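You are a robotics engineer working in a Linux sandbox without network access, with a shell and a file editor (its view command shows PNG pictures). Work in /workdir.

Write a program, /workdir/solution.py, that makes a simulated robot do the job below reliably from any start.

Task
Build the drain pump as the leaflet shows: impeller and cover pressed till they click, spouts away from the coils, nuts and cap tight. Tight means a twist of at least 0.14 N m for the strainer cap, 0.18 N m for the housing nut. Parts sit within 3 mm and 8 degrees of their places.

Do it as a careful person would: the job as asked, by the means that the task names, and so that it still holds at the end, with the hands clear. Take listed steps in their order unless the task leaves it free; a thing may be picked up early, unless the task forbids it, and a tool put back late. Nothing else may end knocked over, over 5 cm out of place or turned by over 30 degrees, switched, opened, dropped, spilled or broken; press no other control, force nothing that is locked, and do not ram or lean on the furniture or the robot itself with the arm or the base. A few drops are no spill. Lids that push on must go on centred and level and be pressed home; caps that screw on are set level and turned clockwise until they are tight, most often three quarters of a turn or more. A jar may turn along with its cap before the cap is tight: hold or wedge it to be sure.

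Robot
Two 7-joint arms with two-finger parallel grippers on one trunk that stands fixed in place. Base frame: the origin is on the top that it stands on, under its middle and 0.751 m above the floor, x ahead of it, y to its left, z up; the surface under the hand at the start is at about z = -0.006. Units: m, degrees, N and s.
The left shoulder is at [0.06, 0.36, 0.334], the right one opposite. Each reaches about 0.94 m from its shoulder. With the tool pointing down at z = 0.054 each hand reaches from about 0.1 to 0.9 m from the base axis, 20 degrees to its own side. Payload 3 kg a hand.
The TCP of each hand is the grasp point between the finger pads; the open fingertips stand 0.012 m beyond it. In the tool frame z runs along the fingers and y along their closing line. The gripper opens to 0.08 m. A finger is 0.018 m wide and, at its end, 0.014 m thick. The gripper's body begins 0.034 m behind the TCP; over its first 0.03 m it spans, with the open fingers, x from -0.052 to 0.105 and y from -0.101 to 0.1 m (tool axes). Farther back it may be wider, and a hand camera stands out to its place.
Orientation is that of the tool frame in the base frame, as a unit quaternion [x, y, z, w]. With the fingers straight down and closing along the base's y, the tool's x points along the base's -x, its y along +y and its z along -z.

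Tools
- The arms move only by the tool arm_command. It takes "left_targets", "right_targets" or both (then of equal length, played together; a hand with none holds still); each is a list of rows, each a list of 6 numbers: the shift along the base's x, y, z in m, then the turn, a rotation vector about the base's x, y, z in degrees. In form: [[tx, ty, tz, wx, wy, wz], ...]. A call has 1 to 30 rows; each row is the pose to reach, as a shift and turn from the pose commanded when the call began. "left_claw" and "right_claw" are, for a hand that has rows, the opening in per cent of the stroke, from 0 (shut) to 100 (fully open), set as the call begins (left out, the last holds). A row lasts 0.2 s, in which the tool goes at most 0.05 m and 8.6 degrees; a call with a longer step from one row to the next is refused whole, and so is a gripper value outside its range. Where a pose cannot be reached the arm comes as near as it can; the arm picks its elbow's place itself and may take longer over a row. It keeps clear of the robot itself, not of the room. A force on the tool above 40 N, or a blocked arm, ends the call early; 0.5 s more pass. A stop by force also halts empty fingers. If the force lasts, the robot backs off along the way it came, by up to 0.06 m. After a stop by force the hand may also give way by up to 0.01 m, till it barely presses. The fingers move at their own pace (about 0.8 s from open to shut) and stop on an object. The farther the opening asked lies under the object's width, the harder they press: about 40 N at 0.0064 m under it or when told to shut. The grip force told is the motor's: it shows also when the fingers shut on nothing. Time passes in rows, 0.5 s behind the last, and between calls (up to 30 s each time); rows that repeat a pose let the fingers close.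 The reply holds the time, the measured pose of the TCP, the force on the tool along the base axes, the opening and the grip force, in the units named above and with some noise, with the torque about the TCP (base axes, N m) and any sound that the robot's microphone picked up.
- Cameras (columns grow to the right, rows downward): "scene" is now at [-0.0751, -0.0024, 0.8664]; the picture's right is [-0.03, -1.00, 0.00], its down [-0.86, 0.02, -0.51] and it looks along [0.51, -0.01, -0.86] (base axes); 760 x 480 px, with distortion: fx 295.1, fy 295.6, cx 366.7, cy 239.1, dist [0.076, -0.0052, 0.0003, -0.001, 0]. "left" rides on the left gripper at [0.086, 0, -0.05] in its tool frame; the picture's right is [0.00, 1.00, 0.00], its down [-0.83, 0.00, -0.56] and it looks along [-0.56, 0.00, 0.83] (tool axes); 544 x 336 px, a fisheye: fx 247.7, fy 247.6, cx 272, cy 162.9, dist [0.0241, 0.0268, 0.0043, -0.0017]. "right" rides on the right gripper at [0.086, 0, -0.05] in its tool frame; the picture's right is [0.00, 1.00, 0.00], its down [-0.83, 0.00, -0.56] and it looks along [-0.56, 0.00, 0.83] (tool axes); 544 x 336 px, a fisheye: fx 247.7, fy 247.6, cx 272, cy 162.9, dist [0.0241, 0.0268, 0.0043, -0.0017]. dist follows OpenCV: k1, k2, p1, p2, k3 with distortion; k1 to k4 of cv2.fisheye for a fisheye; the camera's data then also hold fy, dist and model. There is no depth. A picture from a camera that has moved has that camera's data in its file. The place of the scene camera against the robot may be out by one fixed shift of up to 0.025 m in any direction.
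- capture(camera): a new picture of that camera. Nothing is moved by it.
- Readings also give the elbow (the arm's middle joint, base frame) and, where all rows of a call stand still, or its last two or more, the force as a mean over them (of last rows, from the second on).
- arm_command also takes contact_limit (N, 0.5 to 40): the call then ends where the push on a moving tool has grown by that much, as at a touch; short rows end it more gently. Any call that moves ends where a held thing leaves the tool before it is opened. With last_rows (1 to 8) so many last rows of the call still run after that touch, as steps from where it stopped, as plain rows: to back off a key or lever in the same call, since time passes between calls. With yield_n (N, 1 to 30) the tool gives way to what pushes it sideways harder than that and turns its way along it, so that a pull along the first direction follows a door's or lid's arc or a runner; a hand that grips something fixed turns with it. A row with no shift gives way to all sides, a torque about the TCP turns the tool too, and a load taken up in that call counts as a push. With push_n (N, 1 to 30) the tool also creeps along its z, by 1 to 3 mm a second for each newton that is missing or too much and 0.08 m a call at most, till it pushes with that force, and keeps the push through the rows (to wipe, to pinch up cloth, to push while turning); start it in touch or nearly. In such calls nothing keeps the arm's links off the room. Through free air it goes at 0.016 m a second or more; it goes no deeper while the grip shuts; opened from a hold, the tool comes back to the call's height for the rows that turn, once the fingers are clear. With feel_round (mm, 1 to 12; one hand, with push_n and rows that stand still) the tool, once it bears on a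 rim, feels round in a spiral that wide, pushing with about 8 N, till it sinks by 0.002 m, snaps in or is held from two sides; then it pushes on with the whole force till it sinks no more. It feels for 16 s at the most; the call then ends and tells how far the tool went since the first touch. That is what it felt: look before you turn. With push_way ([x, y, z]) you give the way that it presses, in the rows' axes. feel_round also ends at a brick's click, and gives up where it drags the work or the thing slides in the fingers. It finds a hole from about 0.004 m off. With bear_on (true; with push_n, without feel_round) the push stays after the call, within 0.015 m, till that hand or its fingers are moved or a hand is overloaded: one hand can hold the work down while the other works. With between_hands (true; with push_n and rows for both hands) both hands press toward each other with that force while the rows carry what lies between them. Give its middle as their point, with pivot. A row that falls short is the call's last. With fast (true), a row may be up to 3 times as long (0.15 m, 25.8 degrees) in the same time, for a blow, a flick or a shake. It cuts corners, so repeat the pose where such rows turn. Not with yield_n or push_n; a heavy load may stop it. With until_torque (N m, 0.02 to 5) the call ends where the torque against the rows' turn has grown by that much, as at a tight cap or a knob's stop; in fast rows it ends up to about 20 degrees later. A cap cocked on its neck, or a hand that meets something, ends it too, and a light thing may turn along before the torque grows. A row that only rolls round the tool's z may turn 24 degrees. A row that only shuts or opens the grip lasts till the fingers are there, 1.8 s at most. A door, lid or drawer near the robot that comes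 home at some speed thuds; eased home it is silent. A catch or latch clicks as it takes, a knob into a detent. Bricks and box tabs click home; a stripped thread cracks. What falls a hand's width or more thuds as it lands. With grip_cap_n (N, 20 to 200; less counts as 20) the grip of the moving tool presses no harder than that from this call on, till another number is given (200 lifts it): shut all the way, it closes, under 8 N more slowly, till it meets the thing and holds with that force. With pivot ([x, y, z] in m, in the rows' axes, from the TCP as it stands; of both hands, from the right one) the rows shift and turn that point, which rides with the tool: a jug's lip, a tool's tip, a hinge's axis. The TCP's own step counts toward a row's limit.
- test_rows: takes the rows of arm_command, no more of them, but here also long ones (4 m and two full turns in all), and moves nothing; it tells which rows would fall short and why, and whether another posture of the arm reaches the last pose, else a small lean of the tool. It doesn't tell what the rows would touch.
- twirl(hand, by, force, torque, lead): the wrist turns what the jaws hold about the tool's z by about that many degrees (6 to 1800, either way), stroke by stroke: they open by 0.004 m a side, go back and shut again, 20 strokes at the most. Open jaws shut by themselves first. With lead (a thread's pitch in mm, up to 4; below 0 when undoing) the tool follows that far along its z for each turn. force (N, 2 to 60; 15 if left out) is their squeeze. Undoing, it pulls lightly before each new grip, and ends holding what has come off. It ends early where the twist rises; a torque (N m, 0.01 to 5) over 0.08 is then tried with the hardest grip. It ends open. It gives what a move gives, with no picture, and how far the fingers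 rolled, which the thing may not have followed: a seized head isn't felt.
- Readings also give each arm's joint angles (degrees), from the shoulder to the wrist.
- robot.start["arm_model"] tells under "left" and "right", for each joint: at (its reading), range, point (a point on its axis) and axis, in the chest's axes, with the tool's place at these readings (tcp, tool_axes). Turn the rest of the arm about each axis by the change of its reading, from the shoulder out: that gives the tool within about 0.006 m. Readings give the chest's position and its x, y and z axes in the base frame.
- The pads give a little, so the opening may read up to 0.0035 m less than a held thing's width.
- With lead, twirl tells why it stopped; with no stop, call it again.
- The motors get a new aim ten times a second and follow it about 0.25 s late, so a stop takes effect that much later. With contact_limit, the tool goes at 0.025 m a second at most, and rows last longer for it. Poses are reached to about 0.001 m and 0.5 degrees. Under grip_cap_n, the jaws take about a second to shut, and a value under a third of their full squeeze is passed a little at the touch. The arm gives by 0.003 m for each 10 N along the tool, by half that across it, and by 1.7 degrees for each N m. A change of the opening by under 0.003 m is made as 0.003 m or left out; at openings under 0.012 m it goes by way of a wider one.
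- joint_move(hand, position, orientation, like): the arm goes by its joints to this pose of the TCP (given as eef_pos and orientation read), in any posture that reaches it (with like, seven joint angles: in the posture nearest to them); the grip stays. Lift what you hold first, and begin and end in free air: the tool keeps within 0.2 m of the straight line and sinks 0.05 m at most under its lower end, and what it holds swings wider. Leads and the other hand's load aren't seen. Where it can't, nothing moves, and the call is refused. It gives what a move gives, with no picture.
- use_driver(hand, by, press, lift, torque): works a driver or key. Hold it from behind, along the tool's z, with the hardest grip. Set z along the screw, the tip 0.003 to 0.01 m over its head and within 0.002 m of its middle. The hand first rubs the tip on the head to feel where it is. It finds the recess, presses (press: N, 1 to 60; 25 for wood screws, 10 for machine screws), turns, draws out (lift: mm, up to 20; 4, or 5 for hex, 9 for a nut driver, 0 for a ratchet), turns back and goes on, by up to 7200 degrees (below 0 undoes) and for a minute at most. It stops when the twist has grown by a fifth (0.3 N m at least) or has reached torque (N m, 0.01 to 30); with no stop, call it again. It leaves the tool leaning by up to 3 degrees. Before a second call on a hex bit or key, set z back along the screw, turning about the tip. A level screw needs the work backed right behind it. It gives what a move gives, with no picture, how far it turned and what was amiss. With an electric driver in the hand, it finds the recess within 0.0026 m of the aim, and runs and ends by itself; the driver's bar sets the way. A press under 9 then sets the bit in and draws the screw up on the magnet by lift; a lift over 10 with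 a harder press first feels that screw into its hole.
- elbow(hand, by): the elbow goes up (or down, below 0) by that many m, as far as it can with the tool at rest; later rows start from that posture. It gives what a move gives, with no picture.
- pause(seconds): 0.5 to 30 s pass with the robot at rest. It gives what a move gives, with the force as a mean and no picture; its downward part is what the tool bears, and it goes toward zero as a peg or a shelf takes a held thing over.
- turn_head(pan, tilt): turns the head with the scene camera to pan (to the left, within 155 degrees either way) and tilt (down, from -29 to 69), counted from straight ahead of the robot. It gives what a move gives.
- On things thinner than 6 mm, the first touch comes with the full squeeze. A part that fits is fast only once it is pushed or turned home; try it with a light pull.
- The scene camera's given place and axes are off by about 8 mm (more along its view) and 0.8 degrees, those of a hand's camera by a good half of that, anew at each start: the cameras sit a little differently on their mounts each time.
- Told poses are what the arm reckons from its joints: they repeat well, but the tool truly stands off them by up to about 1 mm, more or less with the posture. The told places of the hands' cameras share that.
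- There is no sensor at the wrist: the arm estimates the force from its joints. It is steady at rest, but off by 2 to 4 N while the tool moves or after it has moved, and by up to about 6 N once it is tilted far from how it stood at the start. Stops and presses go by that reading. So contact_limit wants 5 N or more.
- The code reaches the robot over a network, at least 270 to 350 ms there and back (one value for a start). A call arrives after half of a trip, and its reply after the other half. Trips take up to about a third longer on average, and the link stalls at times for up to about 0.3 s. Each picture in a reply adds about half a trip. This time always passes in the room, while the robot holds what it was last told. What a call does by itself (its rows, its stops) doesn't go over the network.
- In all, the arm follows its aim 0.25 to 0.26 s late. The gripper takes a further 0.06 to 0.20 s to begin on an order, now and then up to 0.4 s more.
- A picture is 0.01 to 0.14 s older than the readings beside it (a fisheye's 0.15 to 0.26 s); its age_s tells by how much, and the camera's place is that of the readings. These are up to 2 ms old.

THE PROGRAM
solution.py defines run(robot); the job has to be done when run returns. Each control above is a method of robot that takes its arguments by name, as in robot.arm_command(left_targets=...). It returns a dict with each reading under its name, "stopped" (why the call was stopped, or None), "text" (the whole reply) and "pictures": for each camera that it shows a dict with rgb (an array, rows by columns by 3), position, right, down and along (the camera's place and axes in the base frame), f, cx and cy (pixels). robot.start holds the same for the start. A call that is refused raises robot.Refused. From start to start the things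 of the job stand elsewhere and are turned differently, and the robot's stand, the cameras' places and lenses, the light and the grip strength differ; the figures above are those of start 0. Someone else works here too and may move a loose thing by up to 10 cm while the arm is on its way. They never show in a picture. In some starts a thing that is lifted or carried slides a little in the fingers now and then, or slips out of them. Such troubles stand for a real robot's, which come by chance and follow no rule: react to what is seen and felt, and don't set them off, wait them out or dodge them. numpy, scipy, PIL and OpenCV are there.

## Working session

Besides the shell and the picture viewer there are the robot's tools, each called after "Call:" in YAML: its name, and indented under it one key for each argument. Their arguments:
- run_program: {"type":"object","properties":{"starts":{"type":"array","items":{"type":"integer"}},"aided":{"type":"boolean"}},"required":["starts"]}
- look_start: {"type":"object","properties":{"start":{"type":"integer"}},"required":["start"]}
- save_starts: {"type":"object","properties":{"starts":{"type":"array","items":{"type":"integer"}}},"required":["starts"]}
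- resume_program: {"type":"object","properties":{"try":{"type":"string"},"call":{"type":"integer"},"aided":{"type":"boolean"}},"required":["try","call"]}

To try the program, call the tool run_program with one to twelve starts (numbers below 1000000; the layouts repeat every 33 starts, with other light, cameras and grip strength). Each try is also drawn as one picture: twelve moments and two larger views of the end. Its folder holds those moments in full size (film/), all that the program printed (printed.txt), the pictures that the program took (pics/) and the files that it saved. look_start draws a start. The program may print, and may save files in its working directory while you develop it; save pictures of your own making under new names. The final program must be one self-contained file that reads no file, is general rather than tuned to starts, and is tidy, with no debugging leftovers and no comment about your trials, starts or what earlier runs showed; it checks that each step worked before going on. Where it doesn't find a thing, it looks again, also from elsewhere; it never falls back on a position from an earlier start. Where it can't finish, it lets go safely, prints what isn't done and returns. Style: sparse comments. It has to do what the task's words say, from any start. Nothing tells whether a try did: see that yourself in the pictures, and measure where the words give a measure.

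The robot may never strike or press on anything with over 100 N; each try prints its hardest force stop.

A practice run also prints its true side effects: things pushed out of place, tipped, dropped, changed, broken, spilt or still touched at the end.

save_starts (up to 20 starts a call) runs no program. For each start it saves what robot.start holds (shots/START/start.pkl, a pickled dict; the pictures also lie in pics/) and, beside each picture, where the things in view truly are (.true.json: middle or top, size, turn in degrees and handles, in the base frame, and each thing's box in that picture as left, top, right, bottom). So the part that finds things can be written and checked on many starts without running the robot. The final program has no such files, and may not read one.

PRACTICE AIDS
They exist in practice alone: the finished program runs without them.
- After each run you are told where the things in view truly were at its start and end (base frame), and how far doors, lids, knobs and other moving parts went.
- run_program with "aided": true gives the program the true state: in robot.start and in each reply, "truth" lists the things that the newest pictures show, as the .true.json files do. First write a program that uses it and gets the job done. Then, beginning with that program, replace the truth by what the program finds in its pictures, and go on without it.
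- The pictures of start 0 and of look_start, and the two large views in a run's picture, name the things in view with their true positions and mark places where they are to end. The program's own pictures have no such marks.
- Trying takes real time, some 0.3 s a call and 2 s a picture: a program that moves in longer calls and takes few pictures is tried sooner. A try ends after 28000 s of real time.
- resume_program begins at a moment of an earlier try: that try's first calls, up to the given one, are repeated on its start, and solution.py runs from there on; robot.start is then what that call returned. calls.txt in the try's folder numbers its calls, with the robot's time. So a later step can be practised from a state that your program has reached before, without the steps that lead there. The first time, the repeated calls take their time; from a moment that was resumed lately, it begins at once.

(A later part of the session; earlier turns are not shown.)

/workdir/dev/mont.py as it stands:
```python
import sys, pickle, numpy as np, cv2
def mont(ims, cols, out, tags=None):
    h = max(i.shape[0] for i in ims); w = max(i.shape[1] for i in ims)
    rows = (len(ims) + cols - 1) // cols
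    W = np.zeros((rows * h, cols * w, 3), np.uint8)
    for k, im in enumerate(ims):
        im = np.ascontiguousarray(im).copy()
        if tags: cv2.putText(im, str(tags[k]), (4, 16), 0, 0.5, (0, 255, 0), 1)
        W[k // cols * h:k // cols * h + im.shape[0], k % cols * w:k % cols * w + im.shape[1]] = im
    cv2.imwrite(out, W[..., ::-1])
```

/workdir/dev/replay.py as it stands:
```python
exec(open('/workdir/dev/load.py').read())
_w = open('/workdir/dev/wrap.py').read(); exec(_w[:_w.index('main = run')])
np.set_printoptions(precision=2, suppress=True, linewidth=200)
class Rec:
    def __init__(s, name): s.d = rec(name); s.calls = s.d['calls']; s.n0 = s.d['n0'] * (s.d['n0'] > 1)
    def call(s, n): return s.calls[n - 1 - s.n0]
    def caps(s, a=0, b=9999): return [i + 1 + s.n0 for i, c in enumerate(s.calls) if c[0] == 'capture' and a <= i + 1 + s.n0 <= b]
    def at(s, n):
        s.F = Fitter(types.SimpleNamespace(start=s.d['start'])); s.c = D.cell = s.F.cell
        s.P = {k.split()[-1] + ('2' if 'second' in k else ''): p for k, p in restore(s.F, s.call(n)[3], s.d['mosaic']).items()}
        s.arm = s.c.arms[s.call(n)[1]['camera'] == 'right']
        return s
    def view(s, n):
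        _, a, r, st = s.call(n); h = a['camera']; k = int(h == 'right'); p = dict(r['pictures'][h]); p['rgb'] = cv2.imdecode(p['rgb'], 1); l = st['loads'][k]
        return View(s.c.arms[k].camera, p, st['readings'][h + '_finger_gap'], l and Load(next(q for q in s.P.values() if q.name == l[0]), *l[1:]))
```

View /workdir/start0/pics/000_scene.png

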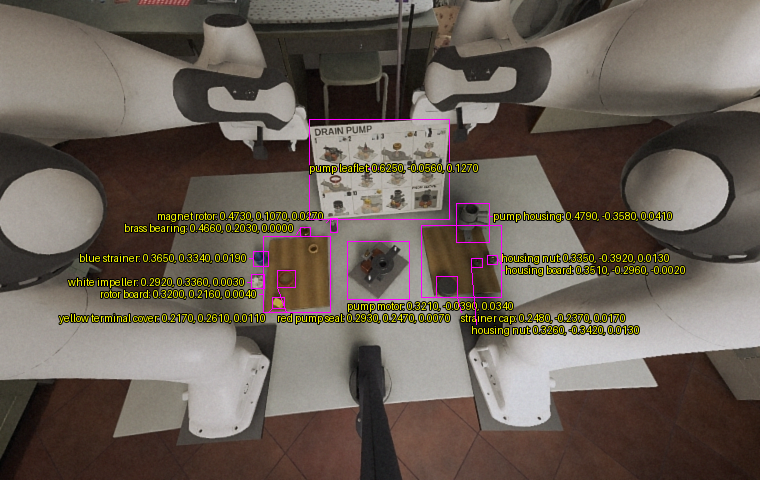

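```bash
cd /workdir; grep -n "========" runs/027_start36/log.txt; python3 dev/lg.py 027_36 175 290 m | cut -c1-200; cat dev/bench.sh dev/bench.py; cat dev/load.py dev/dog.py
```

```text
39:  84    155s  install ======== rotor
76: 118    241s  install ======== bearing
119: 152    308s  install ======== impeller
172: 202    414s  install ======== seal
228: 254    542s  install ======== housing
175  r 1 [0 0 -0.8 0 0 0.] {cl: 6} at [2.4 -0.5 93.8] F [-1.2 0.8 3.3] Tz 0.0 gap 0.0335 38.9
176  r 1 [0 0 0 0 0 0.] {claw: 58.1} at [2.4 -0.6 92.4] F [0.1 -0.3 -0.3] Tz 0.1 gap 0.0465 0.0
181 height_off -> 0.8 err [-0.45 0.68 0.26] tilt 0.7/0 yaw -96.5/143.0 TRUE on pump [-0.35 0.53 75.] home 75 tilt 0 yaw -93.0
181 press
182  l 1 [0 0 0 0 0 0.] {claw: 0.0} at [60.7 726.1 316.2] F [-0.4 0.0 -1.9] Tz 0.0 gap 0.0 30.2
189  l 7 [0.2 -0.3 -32.8 -0.1 -0.0 -0.0] {cl: 6} at [-0.7 0.3 118.4] F [0.1 0.7 0.4] Tz 0.0 gap 0.0 30.2
190  l 4 [-0.6 -0.4 -13.9 -0.1 0.0 -0.1] {cl: 6} at [0.3 0.3 105.5] F [0.4 0.7 -0.1] Tz 0.0 gap 0.0 30.2 TOUCH4 
191  l 8 [0 0 0 0 0 0.] {push_n: 15} at [1.2 1.0 105.3] F [-1.1 4.0 14.3] Tz -0.0 gap 0.0 30.1
192  l 8 [0 0 0 0 0 0.] {push_n: 23} at [1.2 0.9 104.4] F [-4.9 8.7 22.8] Tz 0.0 gap 0.0 30.6 heard: snap
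202 height_off -> -0.0 err [-0.07 0.44 0.41] tilt 0.4/0 yaw -96.6/143.0 TRUE on pump [0.21 -0.3 74.] home 75 tilt 0 yaw -93.0
202 install -> DONE impeller TRUE on pump [0.21 -0.3 74.] home 75 tilt 0 yaw -93.0
202 install ======== seal
209 inspect -> True err [-0.41 -1.13 -3.2] tilt 10.3/0 yaw 127.3/-93.0
209 next_move -> right cost 3.5 lean 6 direct
210  r 1 [0 0 0 0 0 0.] {grip_cap_n: 200 claw: 25.0} at [283.2 23.7 103.1] F [1.1 -0.8 -0.2] Tz -0.0 gap 0.0195 0.1
213  r 10 [-0.5 0.3 -45.2 -0.0 0.0 0.0] {cl: 8} at [281.5 -2.5 16.9] F [-0.4 0.0 1.0] Tz 0.0 gap 0.0195 0.0
214  r 1 [0 0 0 0 0 0.] {claw: 0.0} at [281.5 -2.5 17.8] F [-1.1 -1.0 2.8] Tz 0.0 gap 0.0055 38.8
216 take -> err [0.87 0.9 0.16] tilt 10.5/9 yaw 127.4/-90.0
218 check_load -> err [0.84 -0.58 -0.27] tilt 5.6/6 yaw 130.5/-86.0
220 check_load -> err [0.56 0.08 -0.06] tilt 0.2/0 yaw 145.5/-72.0
221  r 4 [-0.8 0.1 -15.5 -0.3 -0 0.3] {cl: 6} at [11.4 18.5 123.0] F [1.0 2.2 -0.1] Tz 0.1 gap 0.0052 38.8
222  r 2 [0.1 -0.3 -8.3 0.1 -0.1 -0.1] {cl: 6} at [11.8 18.9 114.7] F [-1.5 -0.9 0.0] Tz 0.0 gap 0.0052 38.6
223  r 2 [0.0 0.2 -7.0 0.1 -0.1 -0.1] {cl: 6} at [11.9 19.0 107.6] F [1.0 -0.3 0.3] Tz 0.2 gap 0.0052 39.3
224  r 1 [0 0 0 0 0 0.] {claw: 18.8} at [11.9 19.0 107.7] F [1.1 -0.3 0.4] Tz 0.2 gap 0.0152 0.2
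229 height_off -> 0.5 err [0.29 0.35 0.38] tilt 1.4/0 yaw -124.4/-71.0 TRUE on pump [0.21 -0.3 59.5] home 60 tilt 0 yaw 53.0
229 press
230  r 1 [0 0 0 0 0 0.] {claw: 55.0} at [-4.7 0.1 164.9] F [-0.6 -0.4 -1.8] Tz 0.1 gap 0.0442 0.0
232  r 7 [-0.3 -0.1 -32.8 -0.0 0.1 0.1] {cl: 6} at [5.7 -3.4 96.7] F [-0.9 -1.1 -1.1] Tz 0.2 gap 0.0442 0.1
233  r 4 [0.5 0.1 -14.7 -0.0 0.1 0.1] {cl: 6} at [5.3 -3.2 82.8] F [0.2 1.0 0.4] Tz 0.2 gap 0.0441 0.0 TOUCH4 
234  r 8 [0 0 0 0 0 0.] {push_n: 10} at [5.6 -3.5 82.9] F [0.8 0.6 -1.2] Tz 0.0 gap 0.0441 0.0 stopped in row 3 (right hand): the force on the tool passed its limit at 43 N (the readings are from afte
235 press
236  l 1 [0 0 0 0 0 0.] {claw: 55.0} at [60 725.3 315.6] F [0.0 0.5 -1.6] Tz -0.1 gap 0.0436 0.1
243  l 7 [0.5 -0.7 -32.9 0.1 -0.0 -0.2] {cl: 6} at [-0.0 0.6 94.2] F [1.0 0.7 0.7] Tz 0.0 gap 0.0436 0.0
244  l 4 [-0.5 0.2 -13.7 0.1 -0.0 0.2] {cl: 6} at [0.5 -0.1 81.3] F [0.7 -0.1 2.2] Tz 0.0 gap 0.0437 0.1
245  l 8 [0 0 0 0 0 0.] {push_n: 10} at [0.4 0.2 81.3] F [1.0 2.5 8.9] Tz 0.1 gap 0.0436 0.0
254 height_off -> 0.6 err [0.17 0.1 0.56] tilt 1.4/0 yaw -124.3/-71.0 TRUE on pump [0.21 -0.3 59.5] home 60 tilt 0 yaw 53.0
254 install -> DONE seal TRUE on pump [0.21 -0.3 59.5] home 60 tilt 0 yaw 53.0
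254 install ======== housing
260 inspect -> True err [-0.2 0.59 -0.48] tilt 0.0/0 yaw 87.6/87.0
260 next_move -> right cost 1.5 lean 6 direct
261  r 1 [0 0 0 0 0 0.] {grip_cap_n: 200 claw: 77.5} at [352.1 -559.2 169.3] F [-0.4 -0.6 -0.2] Tz 0.0 gap 0.0621 0.0
264  r 9 [0.2 -0.4 -44.8 -0.2 0.0 0.1] {cl: 8} at [360.9 -553.1 75.] F [-1.3 -0.5 -0.3] Tz 0.1 gap 0.0621 0.0
265  r 1 [0 0 0 0 0 0.] {claw: 0.0} at [360.9 -553.1 75.1] F [-1.2 -0.7 -0.5] Tz 0.1 gap 0.0475 38.8
267 take -> err [0.42 0.06 -0.53] tilt 0.2/1 yaw 87.5/87.0
269 check_load -> err [-0.53 0.38 0.81] tilt 0.2/1 yaw -124.5/-124.0
270  r 4 [0.0 -0.4 -16.1 -0.0 -0.1 0.0] {cl: 6} at [0.2 -0.4 179.1] F [-1.6 0.2 -0.4] Tz 0.1 gap 0.0474 38.9
271  r 2 [0.4 0.1 -7.6 0.1 0.2 0.2] {cl: 6} at [0.2 0.2 171.7] F [-0.7 -0.6 -0.1] Tz 0.1 gap 0.0473 38.4
272  r 10 [-0.1 0.5 -36.7 0.0 -0.2 -0.2] {cl: 6} at [-0.7 0.2 157.5] F [-0.5 -0.1 -0.1] Tz 0.1 gap 0.0473 38.0 TOUCH6 
273  r 2 [0 0 0 0 0 0.] {push_n: 6 feel_round: 3} at [-0.8 -2.3 156.3] F [-3.1 2.0 5.5] Tz -0.2 gap 0.0467 35.8
274  r 6 [0 0 -21.3 0 0 0.] {cl: 6} at [-1.3 -1.2 153.9] F [-0.7 0.7 -1.6] Tz 0.1 gap 0.0467 35.9 TOUCH3 
275  r 2 [0 0 0 0 0 0.] {push_n: 6 feel_round: 3} at [6.1 3.8 149.0] F [0.2 1.7 2.9] Tz 0.2 gap 0.0467 36.2
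276  r 4 [0 0 -14 0 0 0.] {cl: 6} at [6.5 3.9 149.0] F [0.0 -0.2 -0.4] Tz 0.0 gap 0.0467 36.3 TOUCH2 
277  r 2 [0 0 0 0 0 0.] {push_n: 6 feel_round: 3} at [7.0 5.8 149.0] F [0.9 4.7 4.4] Tz 0.1 gap 0.0467 36.8
278  r 4 [0 0 -14 0 0 0.] {cl: 6} at [7.1 6.1 149.0] F [-0.9 3.1 0.7] Tz 0.0 gap 0.0467 36.5 TOUCH2 
279  r 1 [0 0 0 0 0 0.] {claw: 71.2} at [8.3 6.6 149.1] F [-0.7 0.5 0.5] Tz 0.1 gap 0.0568 0.1
284 height_off -> None err [6.7 -1.46 -12.58] tilt 0.0/7 yaw -124.5/-136.0 TRUE on pump [2.93 -7.02 72.] home 60 tilt 7 yaw -12.0
284 recover
288 height_off -> None err [7.15 -1.34 -12.58] tilt 0.0/7 yaw -124.3/-136.0 TRUE on pump [2.93 -7.02 72.] home 60 tilt 7 yaw -12.0
#!/bin/sh
export OMP_NUM_THREADS=1 OPENBLAS_NUM_THREADS=1
timeout 550 python3 /workdir/dev/bench.py 0 "$@" & timeout 550 python3 /workdir/dev/bench.py 1 "$@"; wait
python3 - <<'F'
import pickle, numpy as np
np.set_printoptions(precision=1, suppress=True)
O = pickle.load(open('/tmp/bench0.pkl', 'rb')) + pickle.load(open('/tmp/bench1.pkl', 'rb'))
bad = lambda o: np.linalg.norm(o[4]) > 2.2 or abs(o[5]) > 3.5 or abs(o[6]) > 2.5 or o[2] < .5
for k in dict.fromkeys(o[1] for o in O):
    g = [o for o in O if o[1] == k and not bad(o)]; r = lambda i: np.sqrt(np.mean([np.square(o[i]) for o in g], axis=0))
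    print(k, len(g), 'merit %.2f-%.2f' % (min(o[2] for o in g), np.mean([o[2] for o in g])), 'rms', r(4), 'zbias %.1f' % np.mean([o[4][2] for o in g]), 'tilt %.1f raw %.1f yaw %.1f' % (r(5), r(9), r(6)), '%.0fs' % np.mean([o[7] for o in g]))
    for o in O:
        if o[1] == k and bad(o): print('   BAD', o[0], '%.2f' % o[2], 'true tilt', o[3], o[4], '%.1f %.1f' % o[5:7])
F
exec(open('/workdir/dev/replay.py').read())
def sets(names, only=None):
    for nm in names:
        R = Rec(nm)
        for name, guess, t, a, b in R.d['ck']['sets']:
            key = name.split()[-1] + ('2' if 'second' in name else '')
            if only and key.rstrip('2') not in only: continue
            caps = R.caps(a + 1, b)
            if not caps: print('NO VIEWS', nm, name); continue
            R.at(caps[-1]); p = R.P[key]; p.pose = guess
            t2 = min(D.truth[t['name']], key=lambda u: norm(np.subtract(u['centre'], t['centre'])))
            now = [u for n in caps for u in R.call(n)[2]['truth'] if u['name'] == t['name']]
            if not any(norm(np.subtract(u['centre'], t['centre'])) < .004 for u in now): continue
            yield nm, R, p, [R.view(n) for n in caps], t2
ALL = [f'029_{s}' for s in (35, 37, 38, 41, 42, 46, 47, 51, 55, 60, 65, 52)]
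def errs(p, pose, t):
    m = apply(pose, [0, .017, .039] if p.shape is HOUSING else p.shape.middle); e = (m - t['centre']) / MM
    ti = tilt(pose); ti = min(ti, 180 - ti) if not p.topples else ti
    return e, ti - t['tilt'], wrap(heading(pose[:3, 0]) - t['yaw'], p.period) if p.period and t['tilt'] < 45 else 0
if __name__ == '__main__':
    half = int(sys.argv[1]); out = []
    for nm, R, p, V, t in sets(ALL[half::2], sys.argv[2:]):
        t0 = time.time(); R.F.scout.look_at = lambda *a: V[:3]; got = []
        rc = R.F.scout.recognise
        def spy(*a, **k): got.append(rc(*a, **k)); return got[-1]
        R.F.scout.recognise = spy; ok = R.F.scout.inspect(p, p.pose)
        out.append((nm, p.name.split()[-1], got[-1][0], t['tilt'], *errs(p, p.pose if ok else got[-1][1], t), time.time() - t0, got[-1][1], errs(p, got[-1][1], t)[1]))
    pickle.dump(out, open(f'/tmp/bench{half}.pkl', 'wb'))
import os; os.environ["OMP_NUM_THREADS"] = os.environ["OPENBLAS_NUM_THREADS"] = "1"
import glob, pickle, sys, time
sys.path.insert(0, '/workdir/dev')
for _f in sorted(glob.glob('/workdir/src/*.py')): exec(compile(open(_f).read(), _f, 'exec'))
from mont import mont
from truth import truth
np.set_printoptions(precision=4, suppress=True, linewidth=170)
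def quat_pose(st, h):
    T = np.eye(4); T[:3, :3] = Rotation.from_quat(st[h + '_orientation']).as_matrix(); T[:3, 3] = st[h + '_eef_pos']; return T
def cam_pose(p):
    T = np.eye(4); T[:3, :3] = Rotation.from_matrix(np.c_[p['right'], p['down'], p['along']]).as_matrix(); T[:3, 3] = p['position']; return T
def told_mount(h):
    return placed(turn([-26.84, -26.79, 87.0] if h == 'left' else [-26.78, -26.80, 87.02]), np.array([85.7, -0.4, -51.85] if h == 'left' else [85.65, 1.05, -51.8]) * MM)
def views31():
    S = pickle.load(open('/workdir/runs/004_start31/shots.pkl', 'rb'))
    cams = {h: Camera(S[0], told_mount(h)) for h in ('left', 'right')}
    for h, x in (('left', [9.10,-1.71,-5.08,-0.305,-0.412,-0.186]), ('right', [-2.13,3.95,6.2,-0.105,-0.11,-0.347])):
        cams[h].mount = stepped(cams[h].told, np.array(x) * [MM, MM, MM, 1, 1, 1])
    return S, cams, [View(cams[s['cam']], s, s['state'][s['cam'] + '_finger_gap']) for s in S]
def ortho(v, pose, xr, yr, z, s=4, grid=10, gam=.6):
    gx, gy = np.meshgrid(np.arange(xr[0] * s, xr[1] * s) / s, np.arange(yr[1] * s, yr[0] * s, -1) / s)
    P = apply(pose, np.stack([gx, gy, 0 * gx + z], -1) * MM)
    im = (255 * (sample(v.image, v.pixels(P)) / 255) ** gam).astype(np.uint8)
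    for x in range(-200, 200, grid):
        for y in range(-200, 200, grid):
            cv2.circle(im, (int((x - xr[0]) * s), int((yr[1] - y) * s)), 1 + (x % 50 == 0 and y % 50 == 0), (0, 255, 0) if x and y else (255, 0, 0), -1)
    return im
def overlay(v, items, size=400, pad=1.25, gam=.7, dots=True):
    sh, T = items[0]
    c = v.pixels(apply(T, sh.middle)); r = abs(v.pixels(apply(T, sh.points)) - c).max() * pad + 2; k = size / 2 / r
    M = np.array([[k, 0, size / 2 - k * c[0]], [0, k, size / 2 - k * c[1]]])
    im = (255 * (np.clip(cv2.warpAffine(v.image, M, (size, size), flags=cv2.INTER_CUBIC), 0, 255) / 255) ** gam).astype(np.uint8)
    for sh, T in items if dots else []:
        rows, ol = sh.edges(apply(inverse(T), v.pose[:3, 3]), 2000); ol = ol > .4
        for p, o in zip((v.pixels(apply(T, rows[:, 0])) - c) * k + size / 2, ol):
            cv2.circle(im, tuple(np.round(p * 4).astype(int)), 4, (0, 255, 0) if o else (255, 0, 255), -1, cv2.LINE_AA, 2)
    return im[::-1, ::-1]
import types, os
SH = {'pump motor': MOTOR, 'magnet rotor': ROTOR, 'brass bearing': BEARING, 'red pump seal': SEAL, 'pump housing': HOUSING, 'blue strainer': STRAINER, 'white impeller': IMPELLER, 'strainer cap': CAP, 'housing nut': NUT, 'yellow terminal cover': COVER, 'pump leaflet': LEAFLET, 'rotor board': ROTOR_BOARD, 'housing board': HOUSING_BOARD}
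def true_pose(t):
    n = t['name']; T = shift(*t['centre']) @ turn(Z, t['yaw'] + (90 if 'board' in n or 'leaf' in n else 0)) @ shift(z=-t['size'][2] / 2)
    return T @ shift(y={'pump motor': .0125, 'pump housing': -.017}.get(n, 0))
def survey_data(s):
    D = pickle.load(open(sorted(glob.glob(f'/workdir/runs/*_start{s}/survey.pkl'))[-1], 'rb')); st = D['start']
    cams = {h: Camera(st['pictures'][h], inverse(quat_pose(st, h)) @ cam_pose(st['pictures'][h])) for h in ('left', 'right')}
    V = [View(cams[h], p, r[h + '_finger_gap']) for _, h, p, r in D['pics']]
    return types.SimpleNamespace(start=st, cams=cams, S=V[:D['n']], C=V[D['n']:], truth=D['truth'], T={t['name']: true_pose(t) for t in D['truth']})
def rec(name):
    return pickle.load(open(sorted(glob.glob(f'/workdir/runs/*{name.replace("_", "_start")}/rec.pkl'))[-1], 'rb'))
import signal
def _bark(*a): raise SystemExit('WATCHDOG')
def watchdog(seconds):
    signal.signal(signal.SIGALRM, _bark); signal.alarm(seconds)
watchdog(900)
```

```bash
cd /workdir; grep -l "until_torque" runs/*/log.txt; for s in 40 63 33; do grep -n "========" runs/027_start$s/log.txt | tail -2; done; f=$(grep -l "until_torque" runs/027*/log.txt | head -1); echo $f; grep "until_torque" $f | sed -E 's/ +/ /g' | cut -c1-210 | awk 'NR<4 || NR>17' | head -24
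```

```text
runs/027_start33/log.txt
runs/027_start63/log.txt
100: 128    246s  install ======== impeller
144: 171    331s  install ======== seal
257: 267    548s  install ======== first housing nut
406: 418    832s  install ======== second housing nut
315: 372    888s  install ======== first housing nut
631: 682   1479s  install ======== second housing nut
runs/027_start33/log.txt
 410 968s . l 7 [ 0. 0. -0.19 0. 0. -70. ] {'until_torque': 0.5, 'left_claw': 0.0} at [-62.11 -0.38 93.27] F [3.1, -0.6, 3.2] Tz -0.09 gap 0.0251 31.5 
 413 974s . l 7 [ 0. 0. -0.19 0. 0. -70. ] {'until_torque': 0.5, 'left_claw': 0.0} at [-62.26 -0.51 93.57] F [2.0, -0.9, 0.1] Tz -0.11 gap 0.0246 31.7 
 416 980s . l 7 [ 0. 0. -0.19 0. 0. -70. ] {'until_torque': 0.5, 'left_claw': 0.0} at [-62.27 -0.65 92.67] F [5.5, -0.9, 1.2] Tz -0.13 gap 0.0253 30.9 
 461 1073s . l 7 [ 0. 0. -0.19 0. 0. -70. ] {'until_torque': 0.5, 'left_claw': 0.0} at [-62.23 -0.09 92.67] F [7.1, 0.2, 2.8] Tz -0.03 gap 0.0246 30.9 
 464 1079s . l 7 [ 0. 0. -0.19 0. 0. -70. ] {'until_torque': 0.5, 'left_claw': 0.0} at [-62.63 -0.7 93.07] F [4.3, 2.2, 2.0] Tz -0.1 gap 0.0251 30.9 
 467 1085s . l 7 [ 0. 0. -0.19 0. 0. -70. ] {'until_torque': 0.5, 'left_claw': 0.0} at [-61.52 -0.14 92.67] F [1.0, 4.7, 6.4] Tz -0.05 gap 0.0248 31.4 
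 470 1092s . l 7 [ 0. 0. -0.19 0. 0. -70. ] {'until_torque': 0.5, 'left_claw': 0.0} at [-62.48 -0.57 93.17] F [2.5, 2.9, 4.2] Tz 0.03 gap 0.0246 31.0 
 473 1098s . l 7 [ 0. 0. -0.19 0. 0. -70. ] {'until_torque': 0.5, 'left_claw': 0.0} at [-61.46 0.71 92.67] F [3.4, 2.3, 2.3] Tz -0.02 gap 0.0251 31.2 
 476 1104s . l 7 [ 0. 0. -0.19 0. 0. -70. ] {'until_torque': 0.5, 'left_claw': 0.0} at [-62.06 0.32 92.67] F [3.1, 2.4, 1.8] Tz -0.17 gap 0.0246 30.7 
 479 1110s . l 7 [ 0. 0. -0.19 0. 0. -70. ] {'until_torque': 0.5, 'left_claw': 0.0} at [-62.54 -0.49 93.37] F [4.4, 2.5, 3.4] Tz -0.05 gap 0.0251 30.8 
 482 1117s . l 7 [ 0. 0. -0.19 0. 0. -70. ] {'until_torque': 0.5, 'left_claw': 0.0} at [-61.43 0.21 92.47] F [6.0, 2.9, 1.1] Tz 0.03 gap 0.0244 31.1 
 485 1123s . l 7 [ 0. 0. -0.19 0. 0. -70. ] {'until_torque': 0.5, 'left_claw': 0.0} at [-62.32 -0.44 92.97] F [5.2, 0.4, 0.8] Tz 0.0 gap 0.0251 31.3 
 488 1129s . l 7 [ 0. 0. -0.19 0. 0. -70. ] {'until_torque': 0.5, 'left_claw': 0.0} at [-61.67 0.79 92.57] F [5.5, 0.7, 2.3] Tz 0.16 gap 0.0248 30.9 
 491 1135s . l 7 [ 0. 0. -0.19 0. 0. -70. ] {'until_torque': 0.5, 'left_claw': 0.0} at [-62.84 -0.76 93.57] F [3.0, 2.0, 4.2] Tz 0.01 gap 0.0246 30.6 
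 494 1141s . l 7 [ 0. 0. -0.19 0. 0. -70. ] {'until_torque': 0.5, 'left_claw': 0.0} at [-61.17 0.83 91.87] F [1.9, 2.6, 1.7] Tz -0.14 gap 0.0251 30.5 
 497 1147s . l 7 [ 0. 0. -0.19 0. 0. -70. ] {'until_torque': 0.5, 'left_claw': 0.0} at [-63.26 -0.58 92.97] F [1.7, -5.1, 0.2] Tz 0.09 gap 0.0246 31.4 
 500 1153s . l 7 [ 0. 0. -0.19 0. 0. -70. ] {'until_torque': 0.5, 'left_claw': 0.0} at [-60.97 -1.38 92.37] F [2.7, 2.9, 1.9] Tz 0.34 gap 0.0246 31.4 
 503 1158s . l 4 [ 0. 0. -0.06 0. 0. -20. ] {'until_torque': 0.5, 'left_claw': 0.0} at [-62.01 1.03 92.57] F [-0.1, -1.5, 1.0] Tz -0.07 gap 0.0246 31.0 stopped in row 4 (left hand): the torque grew by the amoun
 506 1163s . l 7 [ 0. 0. -0.19 0. 0. -70. ] {'until_torque': 0.5, 'left_claw': 0.0} at [-62.17 0.76 93.77] F [-2.8, -0.5, 2.3] Tz -0.12 gap 0.0244 30.6 stopped in row 4 (left hand): the torque grew by the amoun
 509 1167s . l 7 [ 0. 0. -0.19 0. 0. -70. ] {'until_torque': 0.5, 'left_claw': 0.0} at [-62.47 -0.43 93.67] F [-1.8, -1.1, 1.9] Tz -0.19 gap 0.0244 31.3 stopped in row 4 (left hand): the torque grew by the amou
 512 1173s . l 7 [ 0. 0. -0.19 0. 0. -70. ] {'until_torque': 0.5, 'left_claw': 0.0} at [-62.73 -1.19 93.77] F [3.1, 0.3, 1.2] Tz 0.09 gap 0.0244 31.0 
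 515 1178s . l 7 [ 0. 0. -0.19 0. 0. -70. ] {'until_torque': 0.5, 'left_claw': 0.0} at [-62.31 -1.22 92.77] F [0.8, -1.0, -1.1] Tz 0.02 gap 0.0246 31.2 stopped in row 6 (left hand): the torque grew by the amoun
 518 1185s . l 7 [ 0. 0. -0.19 0. 0. -70. ] {'until_torque': 0.5, 'left_claw': 0.0} at [-62.56 -1.84 93.47] F [1.3, -0.7, 2.2] Tz -0.16 gap 0.0244 31.4 
 521 1190s . l 7 [ 0. 0. -0.19 0. 0. -70. ] {'until_torque': 0.5, 'left_claw': 0.0} at [-60.31 -0.01 92.57] F [1.2, -1.9, 1.5] Tz -0.1 gap 0.0246 30.9 stopped in row 3 (left hand): the torque grew by the amount
```

```bash
cd /workdir; python3 dev/lg.py 027_33 496 560 v | cut -c1-170 | grep -v "claw: 42" | head -40; python3 - <<'F'
exec(open('/workdir/dev/replay.py').read())
R = Rec('027_33')
print(R.call(503)[2]['text'][-900:])
F
python3 dev/lg.py 027_33 560 690 b | cut -c1-170 | head; grep -n "true\|turn" runs/027_start33/printed.txt | head
```

```text
496  l 4 [3.0 1.1 1.0 -0.0 0.0 70.1] {} at [-62.4 0.4 92.3] F [1.2 -2.4 0.2] Tz 0.0 gap 0.0343 0.4
497  l 7 [0 0 -0.19 0 0 -70.] {until_torque: 0.5 claw: 0.0} at [-63.26 -0.58 92.97] F [1.7 -5.1 0.2] Tz 0.09 gap 0.0246 31.4
499  l 4 [-1.3 0.3 0.0 0.1 0.1 70.] {} at [-60.7 0.1 92.3] F [-2.3 -0.1 -0.7] Tz 0.0 gap 0.0345 0.0
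500  l 7 [0 0 -0.19 0 0 -70.] {until_torque: 0.5 claw: 0.0} at [-60.97 -1.38 92.37] F [2.7 2.9 1.9] Tz 0.34 gap 0.0246 31.4
502  l 4 [-0.1 -1.7 0.6 -0.2 -0.3 69.5] {} at [-62.3 1.1 92.5] F [-1.6 -1.3 0.1] Tz -0.0 gap 0.0345 0.1
503  l 4 [0 0 -0.06 0 0 -20.] {until_torque: 0.5 claw: 0.0} at [-62.01 1.03 92.57] F [-0.1 -1.5 1.0] Tz -0.07 gap 0.0246 31.0 TORQ4 
505  l 1 [0.5 0.8 0.4 0.0 -0.0 12.7] {} at [-62.3 0.8 93.5] F [0.3 -2.4 1.4] Tz -0.1 gap 0.0345 0.1
506  l 7 [0 0 -0.19 0 0 -70.] {until_torque: 0.5 claw: 0.0} at [-62.17 0.76 93.77] F [-2.8 -0.5 2.3] Tz -0.12 gap 0.0244 30.6 TORQ4 
508  l 1 [0.2 0.6 -0.7 0.2 0.0 14.2] {} at [-62.1 -0.2 92.9] F [-1.1 -1.1 1.1] Tz -0.2 gap 0.0343 0.1
509  l 7 [0 0 -0.19 0 0 -70.] {until_torque: 0.5 claw: 0.0} at [-62.47 -0.43 93.67] F [-1.8 -1.1 1.9] Tz -0.19 gap 0.0244 31.3 TORQ4 
511  l 1 [-0.7 -0.0 -0.6 -0.0 0.2 15.9] {} at [-62.5 0.0 92.9] F [-0.5 -2.2 1.0] Tz 0.0 gap 0.0345 0.2
512  l 7 [0 0 -0.19 0 0 -70.] {until_torque: 0.5 claw: 0.0} at [-62.73 -1.19 93.77] F [3.1 0.3 1.2] Tz 0.09 gap 0.0244 31.0
514  l 4 [-0.4 0.3 0.2 0.1 0.0 69.5] {} at [-61.9 0.1 92.9] F [-0.2 -2.1 -0.5] Tz -0.0 gap 0.0345 0.1
515  l 7 [0 0 -0.19 0 0 -70.] {until_torque: 0.5 claw: 0.0} at [-62.31 -1.22 92.77] F [0.8 -1.0 -1.1] Tz 0.02 gap 0.0246 31.2 TORQ6 
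517  l 3 [-0.9 -0.7 0.4 -0.1 -0.1 44.9] {} at [-61.7 0.1 93.2] F [0.2 -0.5 1.2] Tz -0.0 gap 0.0345 0.0
518  l 7 [0 0 -0.19 0 0 -70.] {until_torque: 0.5 claw: 0.0} at [-62.56 -1.84 93.47] F [1.3 -0.7 2.2] Tz -0.16 gap 0.0244 31.4
520  l 4 [-1.7 -1.0 -0.4 -0.0 0.0 69.8] {} at [-61.5 1.7 92.8] F [-0.3 -0.1 1.5] Tz -0.1 gap 0.0345 0.1
521  l 7 [0 0 -0.19 0 0 -70.] {until_torque: 0.5 claw: 0.0} at [-60.31 -0.01 92.57] F [1.2 -1.9 1.5] Tz -0.1 gap 0.0246 30.9 TORQ3 
523  l 1 [1.2 -1.1 0.5 0.0 -0.1 17.1] {} at [-62.6 0.0 92.9] F [-0.5 0.2 0.6] Tz -0.0 gap 0.0345 0.1
524  l 7 [0 0 -0.19 0 0 -70.] {until_torque: 0.5 claw: 0.0} at [-62.44 -1.07 92.47] F [0.8 -4.3 0.2] Tz -0.07 gap 0.0248 31.1 TORQ6 
526  l 3 [-1.0 -0.5 0.5 -0.1 -0.1 48.2] {} at [-61.0 -0.0 93.4] F [-0.8 -1.5 -0.5] Tz -0.1 gap 0.0338 0.0
527  l 7 [0 0 -0.19 0 0 -70.] {until_torque: 0.5 claw: 0.0} at [-61.29 -0.86 93.67] F [-1.0 -1.2 0.4] Tz -0.04 gap 0.0244 30.5 TORQ4 
529  l 1 [-1.1 -1.3 -0.5 0.0 -0.1 17.7] {} at [-61.9 1.3 93.5] F [0.6 -0.6 0.7] Tz -0.0 gap 0.0345 0.1
530  l 7 [0 0 -0.19 0 0 -70.] {until_torque: 0.5 claw: 0.0} at [-63.2 -1.86 93.77] F [5.1 3.1 1.2] Tz 0.08 gap 0.0246 31.0
532  l 4 [-2.2 -0.6 -0.7 0.0 0.0 69.5] {} at [-60.9 2.4 91.9] F [0.2 -0.8 0.8] Tz -0.1 gap 0.0345 0.0
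533  l 7 [0 0 -0.19 0 0 -70.] {until_torque: 0.5 claw: 0.0} at [-61.44 0.99 91.47] F [3.1 1.1 1.4] Tz 0.07 gap 0.0251 30.8
535  l 4 [2.2 1.1 1.0 0.0 -0.0 70.1] {} at [-61.1 0.4 93.1] F [0.3 -1.3 0.6] Tz -0.0 gap 0.0338 0.0
536  l 7 [0 0 -0.19 0 0 -70.] {until_torque: 0.5 claw: 0.0} at [-62.4 0.56 93.57] F [1.6 -0.7 0.1] Tz -0.13 gap 0.0246 31.2 TORQ4 
538  l 2 [0.0 0.5 -0.4 0.4 0.3 26.9] {} at [-62.5 0.4 93.4] F [0.1 -2.8 1.2] Tz -0.1 gap 0.0347 0.0
539  l 7 [0 0 -0.19 0 0 -70.] {until_torque: 0.5 claw: 0.0} at [-62.47 0.49 93.57] F [1.1 -2.8 0.2] Tz 0.07 gap 0.0244 31.1 TORQ4 
541  l 1 [-0.0 0.5 -0.4 0.1 0.0 21.3] {} at [-61.8 0.0 93.5] F [-0.4 -0.1 1.0] Tz -0.1 gap 0.0343 0.1
542  l 7 [0 0 -0.19 0 0 -70.] {until_torque: 0.5 claw: 0.0} at [-62.57 0.15 93.67] F [-0.5 1.2 3.0] Tz -0.14 gap 0.0244 30.5 TORQ4 
544  l 2 [-0.3 0.4 -0.5 0.1 0.1 23.6] {} at [-62.7 0.3 93.4] F [0.3 -0.4 -0.9] Tz -0.1 gap 0.0345 0.1
545  l 7 [0 0 -0.19 0 0 -70.] {until_torque: 0.5 claw: 0.0} at [-62.32 -0.44 93.67] F [0.0 2.3 2.3] Tz -0.21 gap 0.0244 31.2 TORQ4 
547  l 1 [-0.6 -0.1 -0.5 0.0 0.3 19.4] {} at [-62.1 0.1 93.4] F [-0.9 -0.3 1.2] Tz -0.3 gap 0.0343 0.1
548  l 7 [0 0 -0.19 0 0 -70.] {until_torque: 0.5 claw: 0.0} at [-62.17 -0.31 93.57] F [-0.1 -0.2 0.8] Tz -0.25 gap 0.0248 30.7 TORQ3 
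550  l 1 [-0.3 -0.2 -0.4 0.1 -0.0 6.2] {} at [-62.2 -0.3 93.4] F [0.2 -1.1 1.8] Tz -0.0 gap 0.0338 0.0
551  l 7 [0 0 -0.19 0 0 -70.] {until_torque: 0.5 claw: 0.0} at [-62.12 -0.52 93.57] F [0.4 -2.7 1.3] Tz -0.29 gap 0.0244 31.3 TORQ4 
553  l 2 [-0.4 -0.3 -0.4 0.0 0.0 22.0] {} at [-62.1 -0.5 93.3] F [-0.5 -1.8 0.4] Tz 0.1 gap 0.0345 0.0
554  l 7 [0 0 -0.19 0 0 -70.] {until_torque: 0.5 claw: 0.0} at [-62.78 -0.83 93.57] F [0.5 -0.6 3.2] Tz 0.16 gap 0.0248 31.0
0894, 0.0893]
left_orientation: [0.166, 0.986, 0.002, -0.003]
left_wrist_force: [-0.1, -1.5, 1.0]
left_ft_torque: [0.47, 0.02, -0.07]
left_finger_gap: 0.0246
left_gripper_force: 31.0
left_joint angles: [43.1, 23.0, 12.5, 128.8, -9.8, 29.4, 44.2]
left_elbow: [0.192, 0.2119, 0.5929]
right_eef_pos: [0.0603, -0.7259, 0.3156]
right_orientation: [0.704, 0.705, 0.06, -0.062]
right_wrist_force: [-1.1, -0.4, 1.9]
right_ft_torque: [-0.05, -0.08, 0.09]
right_finger_gap: 0.0577
right_gripper_force: 0.2
right_joint angles: [-89.7, -25.1, -0.2, 145.1, -0.2, 69.9, 0.1]
right_elbow: [0.0588, -0.301, 0.655]
left joints allow a turn about the tool's z of: [290.0, -120.0]
chest position: [0.0, 0.0001, 0.334]
chest axes: [[1.0, 0.0, 0.0], [0.0, 1.0, 0.0], [0.0, 0.0, 1.0]]
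head pan, tilt: [6.6, 60.6]
stopped in row 4 (left hand): the torque grew by the amount asked; the commanded pose is now the measured one
562 screw TROUBLE it did not get tight
562 recover
569 height_off -> -0.4 err [-0.41 0.69 0.31] tilt 0.6/0 yaw 136.5/166.0 TRUE on pump [-0.02 -0.1 66.] home 66 tilt 0 yaw 30.0
569 screw
682 height_off -> 0.2 err [-0.75 0.57 0.95] tilt 0.8/0 yaw 136.4/157.0 TRUE on pump [-0.02 -0.1 66.] home 66 tilt 0 yaw 21.0
682 install -> DONE first housing nut TRUE on pump [-0.02 -0.1 66.] home 66 tilt 0 yaw 21.0
682 install ======== second housing nut
```

```bash
cd /workdir; python3 - <<'F'
exec(open('/workdir/dev/replay.py').read())
for nm in ('027_33','027_63'):
    R = Rec(nm); last=None
    for n in R.caps(250):
        t = [u for u in R.call(n)[2]['truth'] if u['name']=='pump motor']
        if t:
            k=(t[0]['centre'], t[0]['yaw'])
            if k!=last: print(nm, n, k)
            last=k
F
python3 dev/lg.py 027_63 330 420 v | cut -c1-170 | grep  "until_t\|claw: 42" | sed -E 's/.*(Tz [-0-9.]+).*gap ([0-9.]+) ([0-9.]+)(.*)/\1 \3\4/' | paste -sd' ' | fold -w 220
```

```text
027_33 252 ([0.321, -0.039, 0.036], 139.0)
027_33 567 ([0.324, -0.037, 0.036], 136.0)
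027_33 680 ([0.324, -0.036, 0.036], 136.0)
027_63 250 ([0.378, 0.24, 0.038], 42.0)
027_63 416 ([0.38, 0.241, 0.038], 41.0)
027_63 481 ([0.38, 0.242, 0.038], 41.0)
027_63 595 ([0.378, 0.241, 0.038], 40.0)
027_63 760 ([0.378, 0.239, 0.038], 40.0)
027_63 924 ([0.379, 0.238, 0.038], 40.0)
Tz 0.09 37.0 Tz 0.0 0.1 Tz 0.1 37.0 Tz 0.2 0.0 Tz 0.01 37.4 Tz 0.0 0.1 Tz 0.07 36.8 Tz 0.0 0.0 Tz 0.05 36.6 Tz 0.0 0.1 Tz 0.01 37.0 Tz -0.0 0.1 Tz -0.08 37.0 Tz 0.0 0.0 Tz -0.01 36.7 Tz -0.0 0.1 Tz 0.01 37.1 Tz 0.0 0.1 T
z 0.27 36.8 Tz 0.2 0.1 Tz 0.03 37.1 Tz 0.0 0.0 Tz 0.23 36.9 Tz 0.1 0.1 Tz 0.11 36.6 Tz 0.1 0.0 Tz 0.0 36.4 Tz 0.0 0.1 Tz 0.07 36.8 Tz 0.0 0.0 Tz 0.15 37.3 Tz 0.1 0.1 Tz 0.08 36.8 Tz 0.0 0.0 Tz 0.06 37.2 Tz 0.0 0.0 Tz 0.1
8 37.0 Tz 0.1 0.1 Tz 0.12 37.1 Tz 0.0 0.1 Tz 0.1 36.9 Tz 0.1 0.0 Tz 0.16 37.0 Tz 0.1 0.1 Tz 0.13 36.6 Tz 0.1 0.0 Tz 0.09 36.5 Tz 0.0 0.0 Tz -0.07 37.4 Tz -0.1 0.1 Tz 0.43 37.1 Tz 0.0 0.1 Tz 0.27 37.2 Tz 0.0 0.1
```

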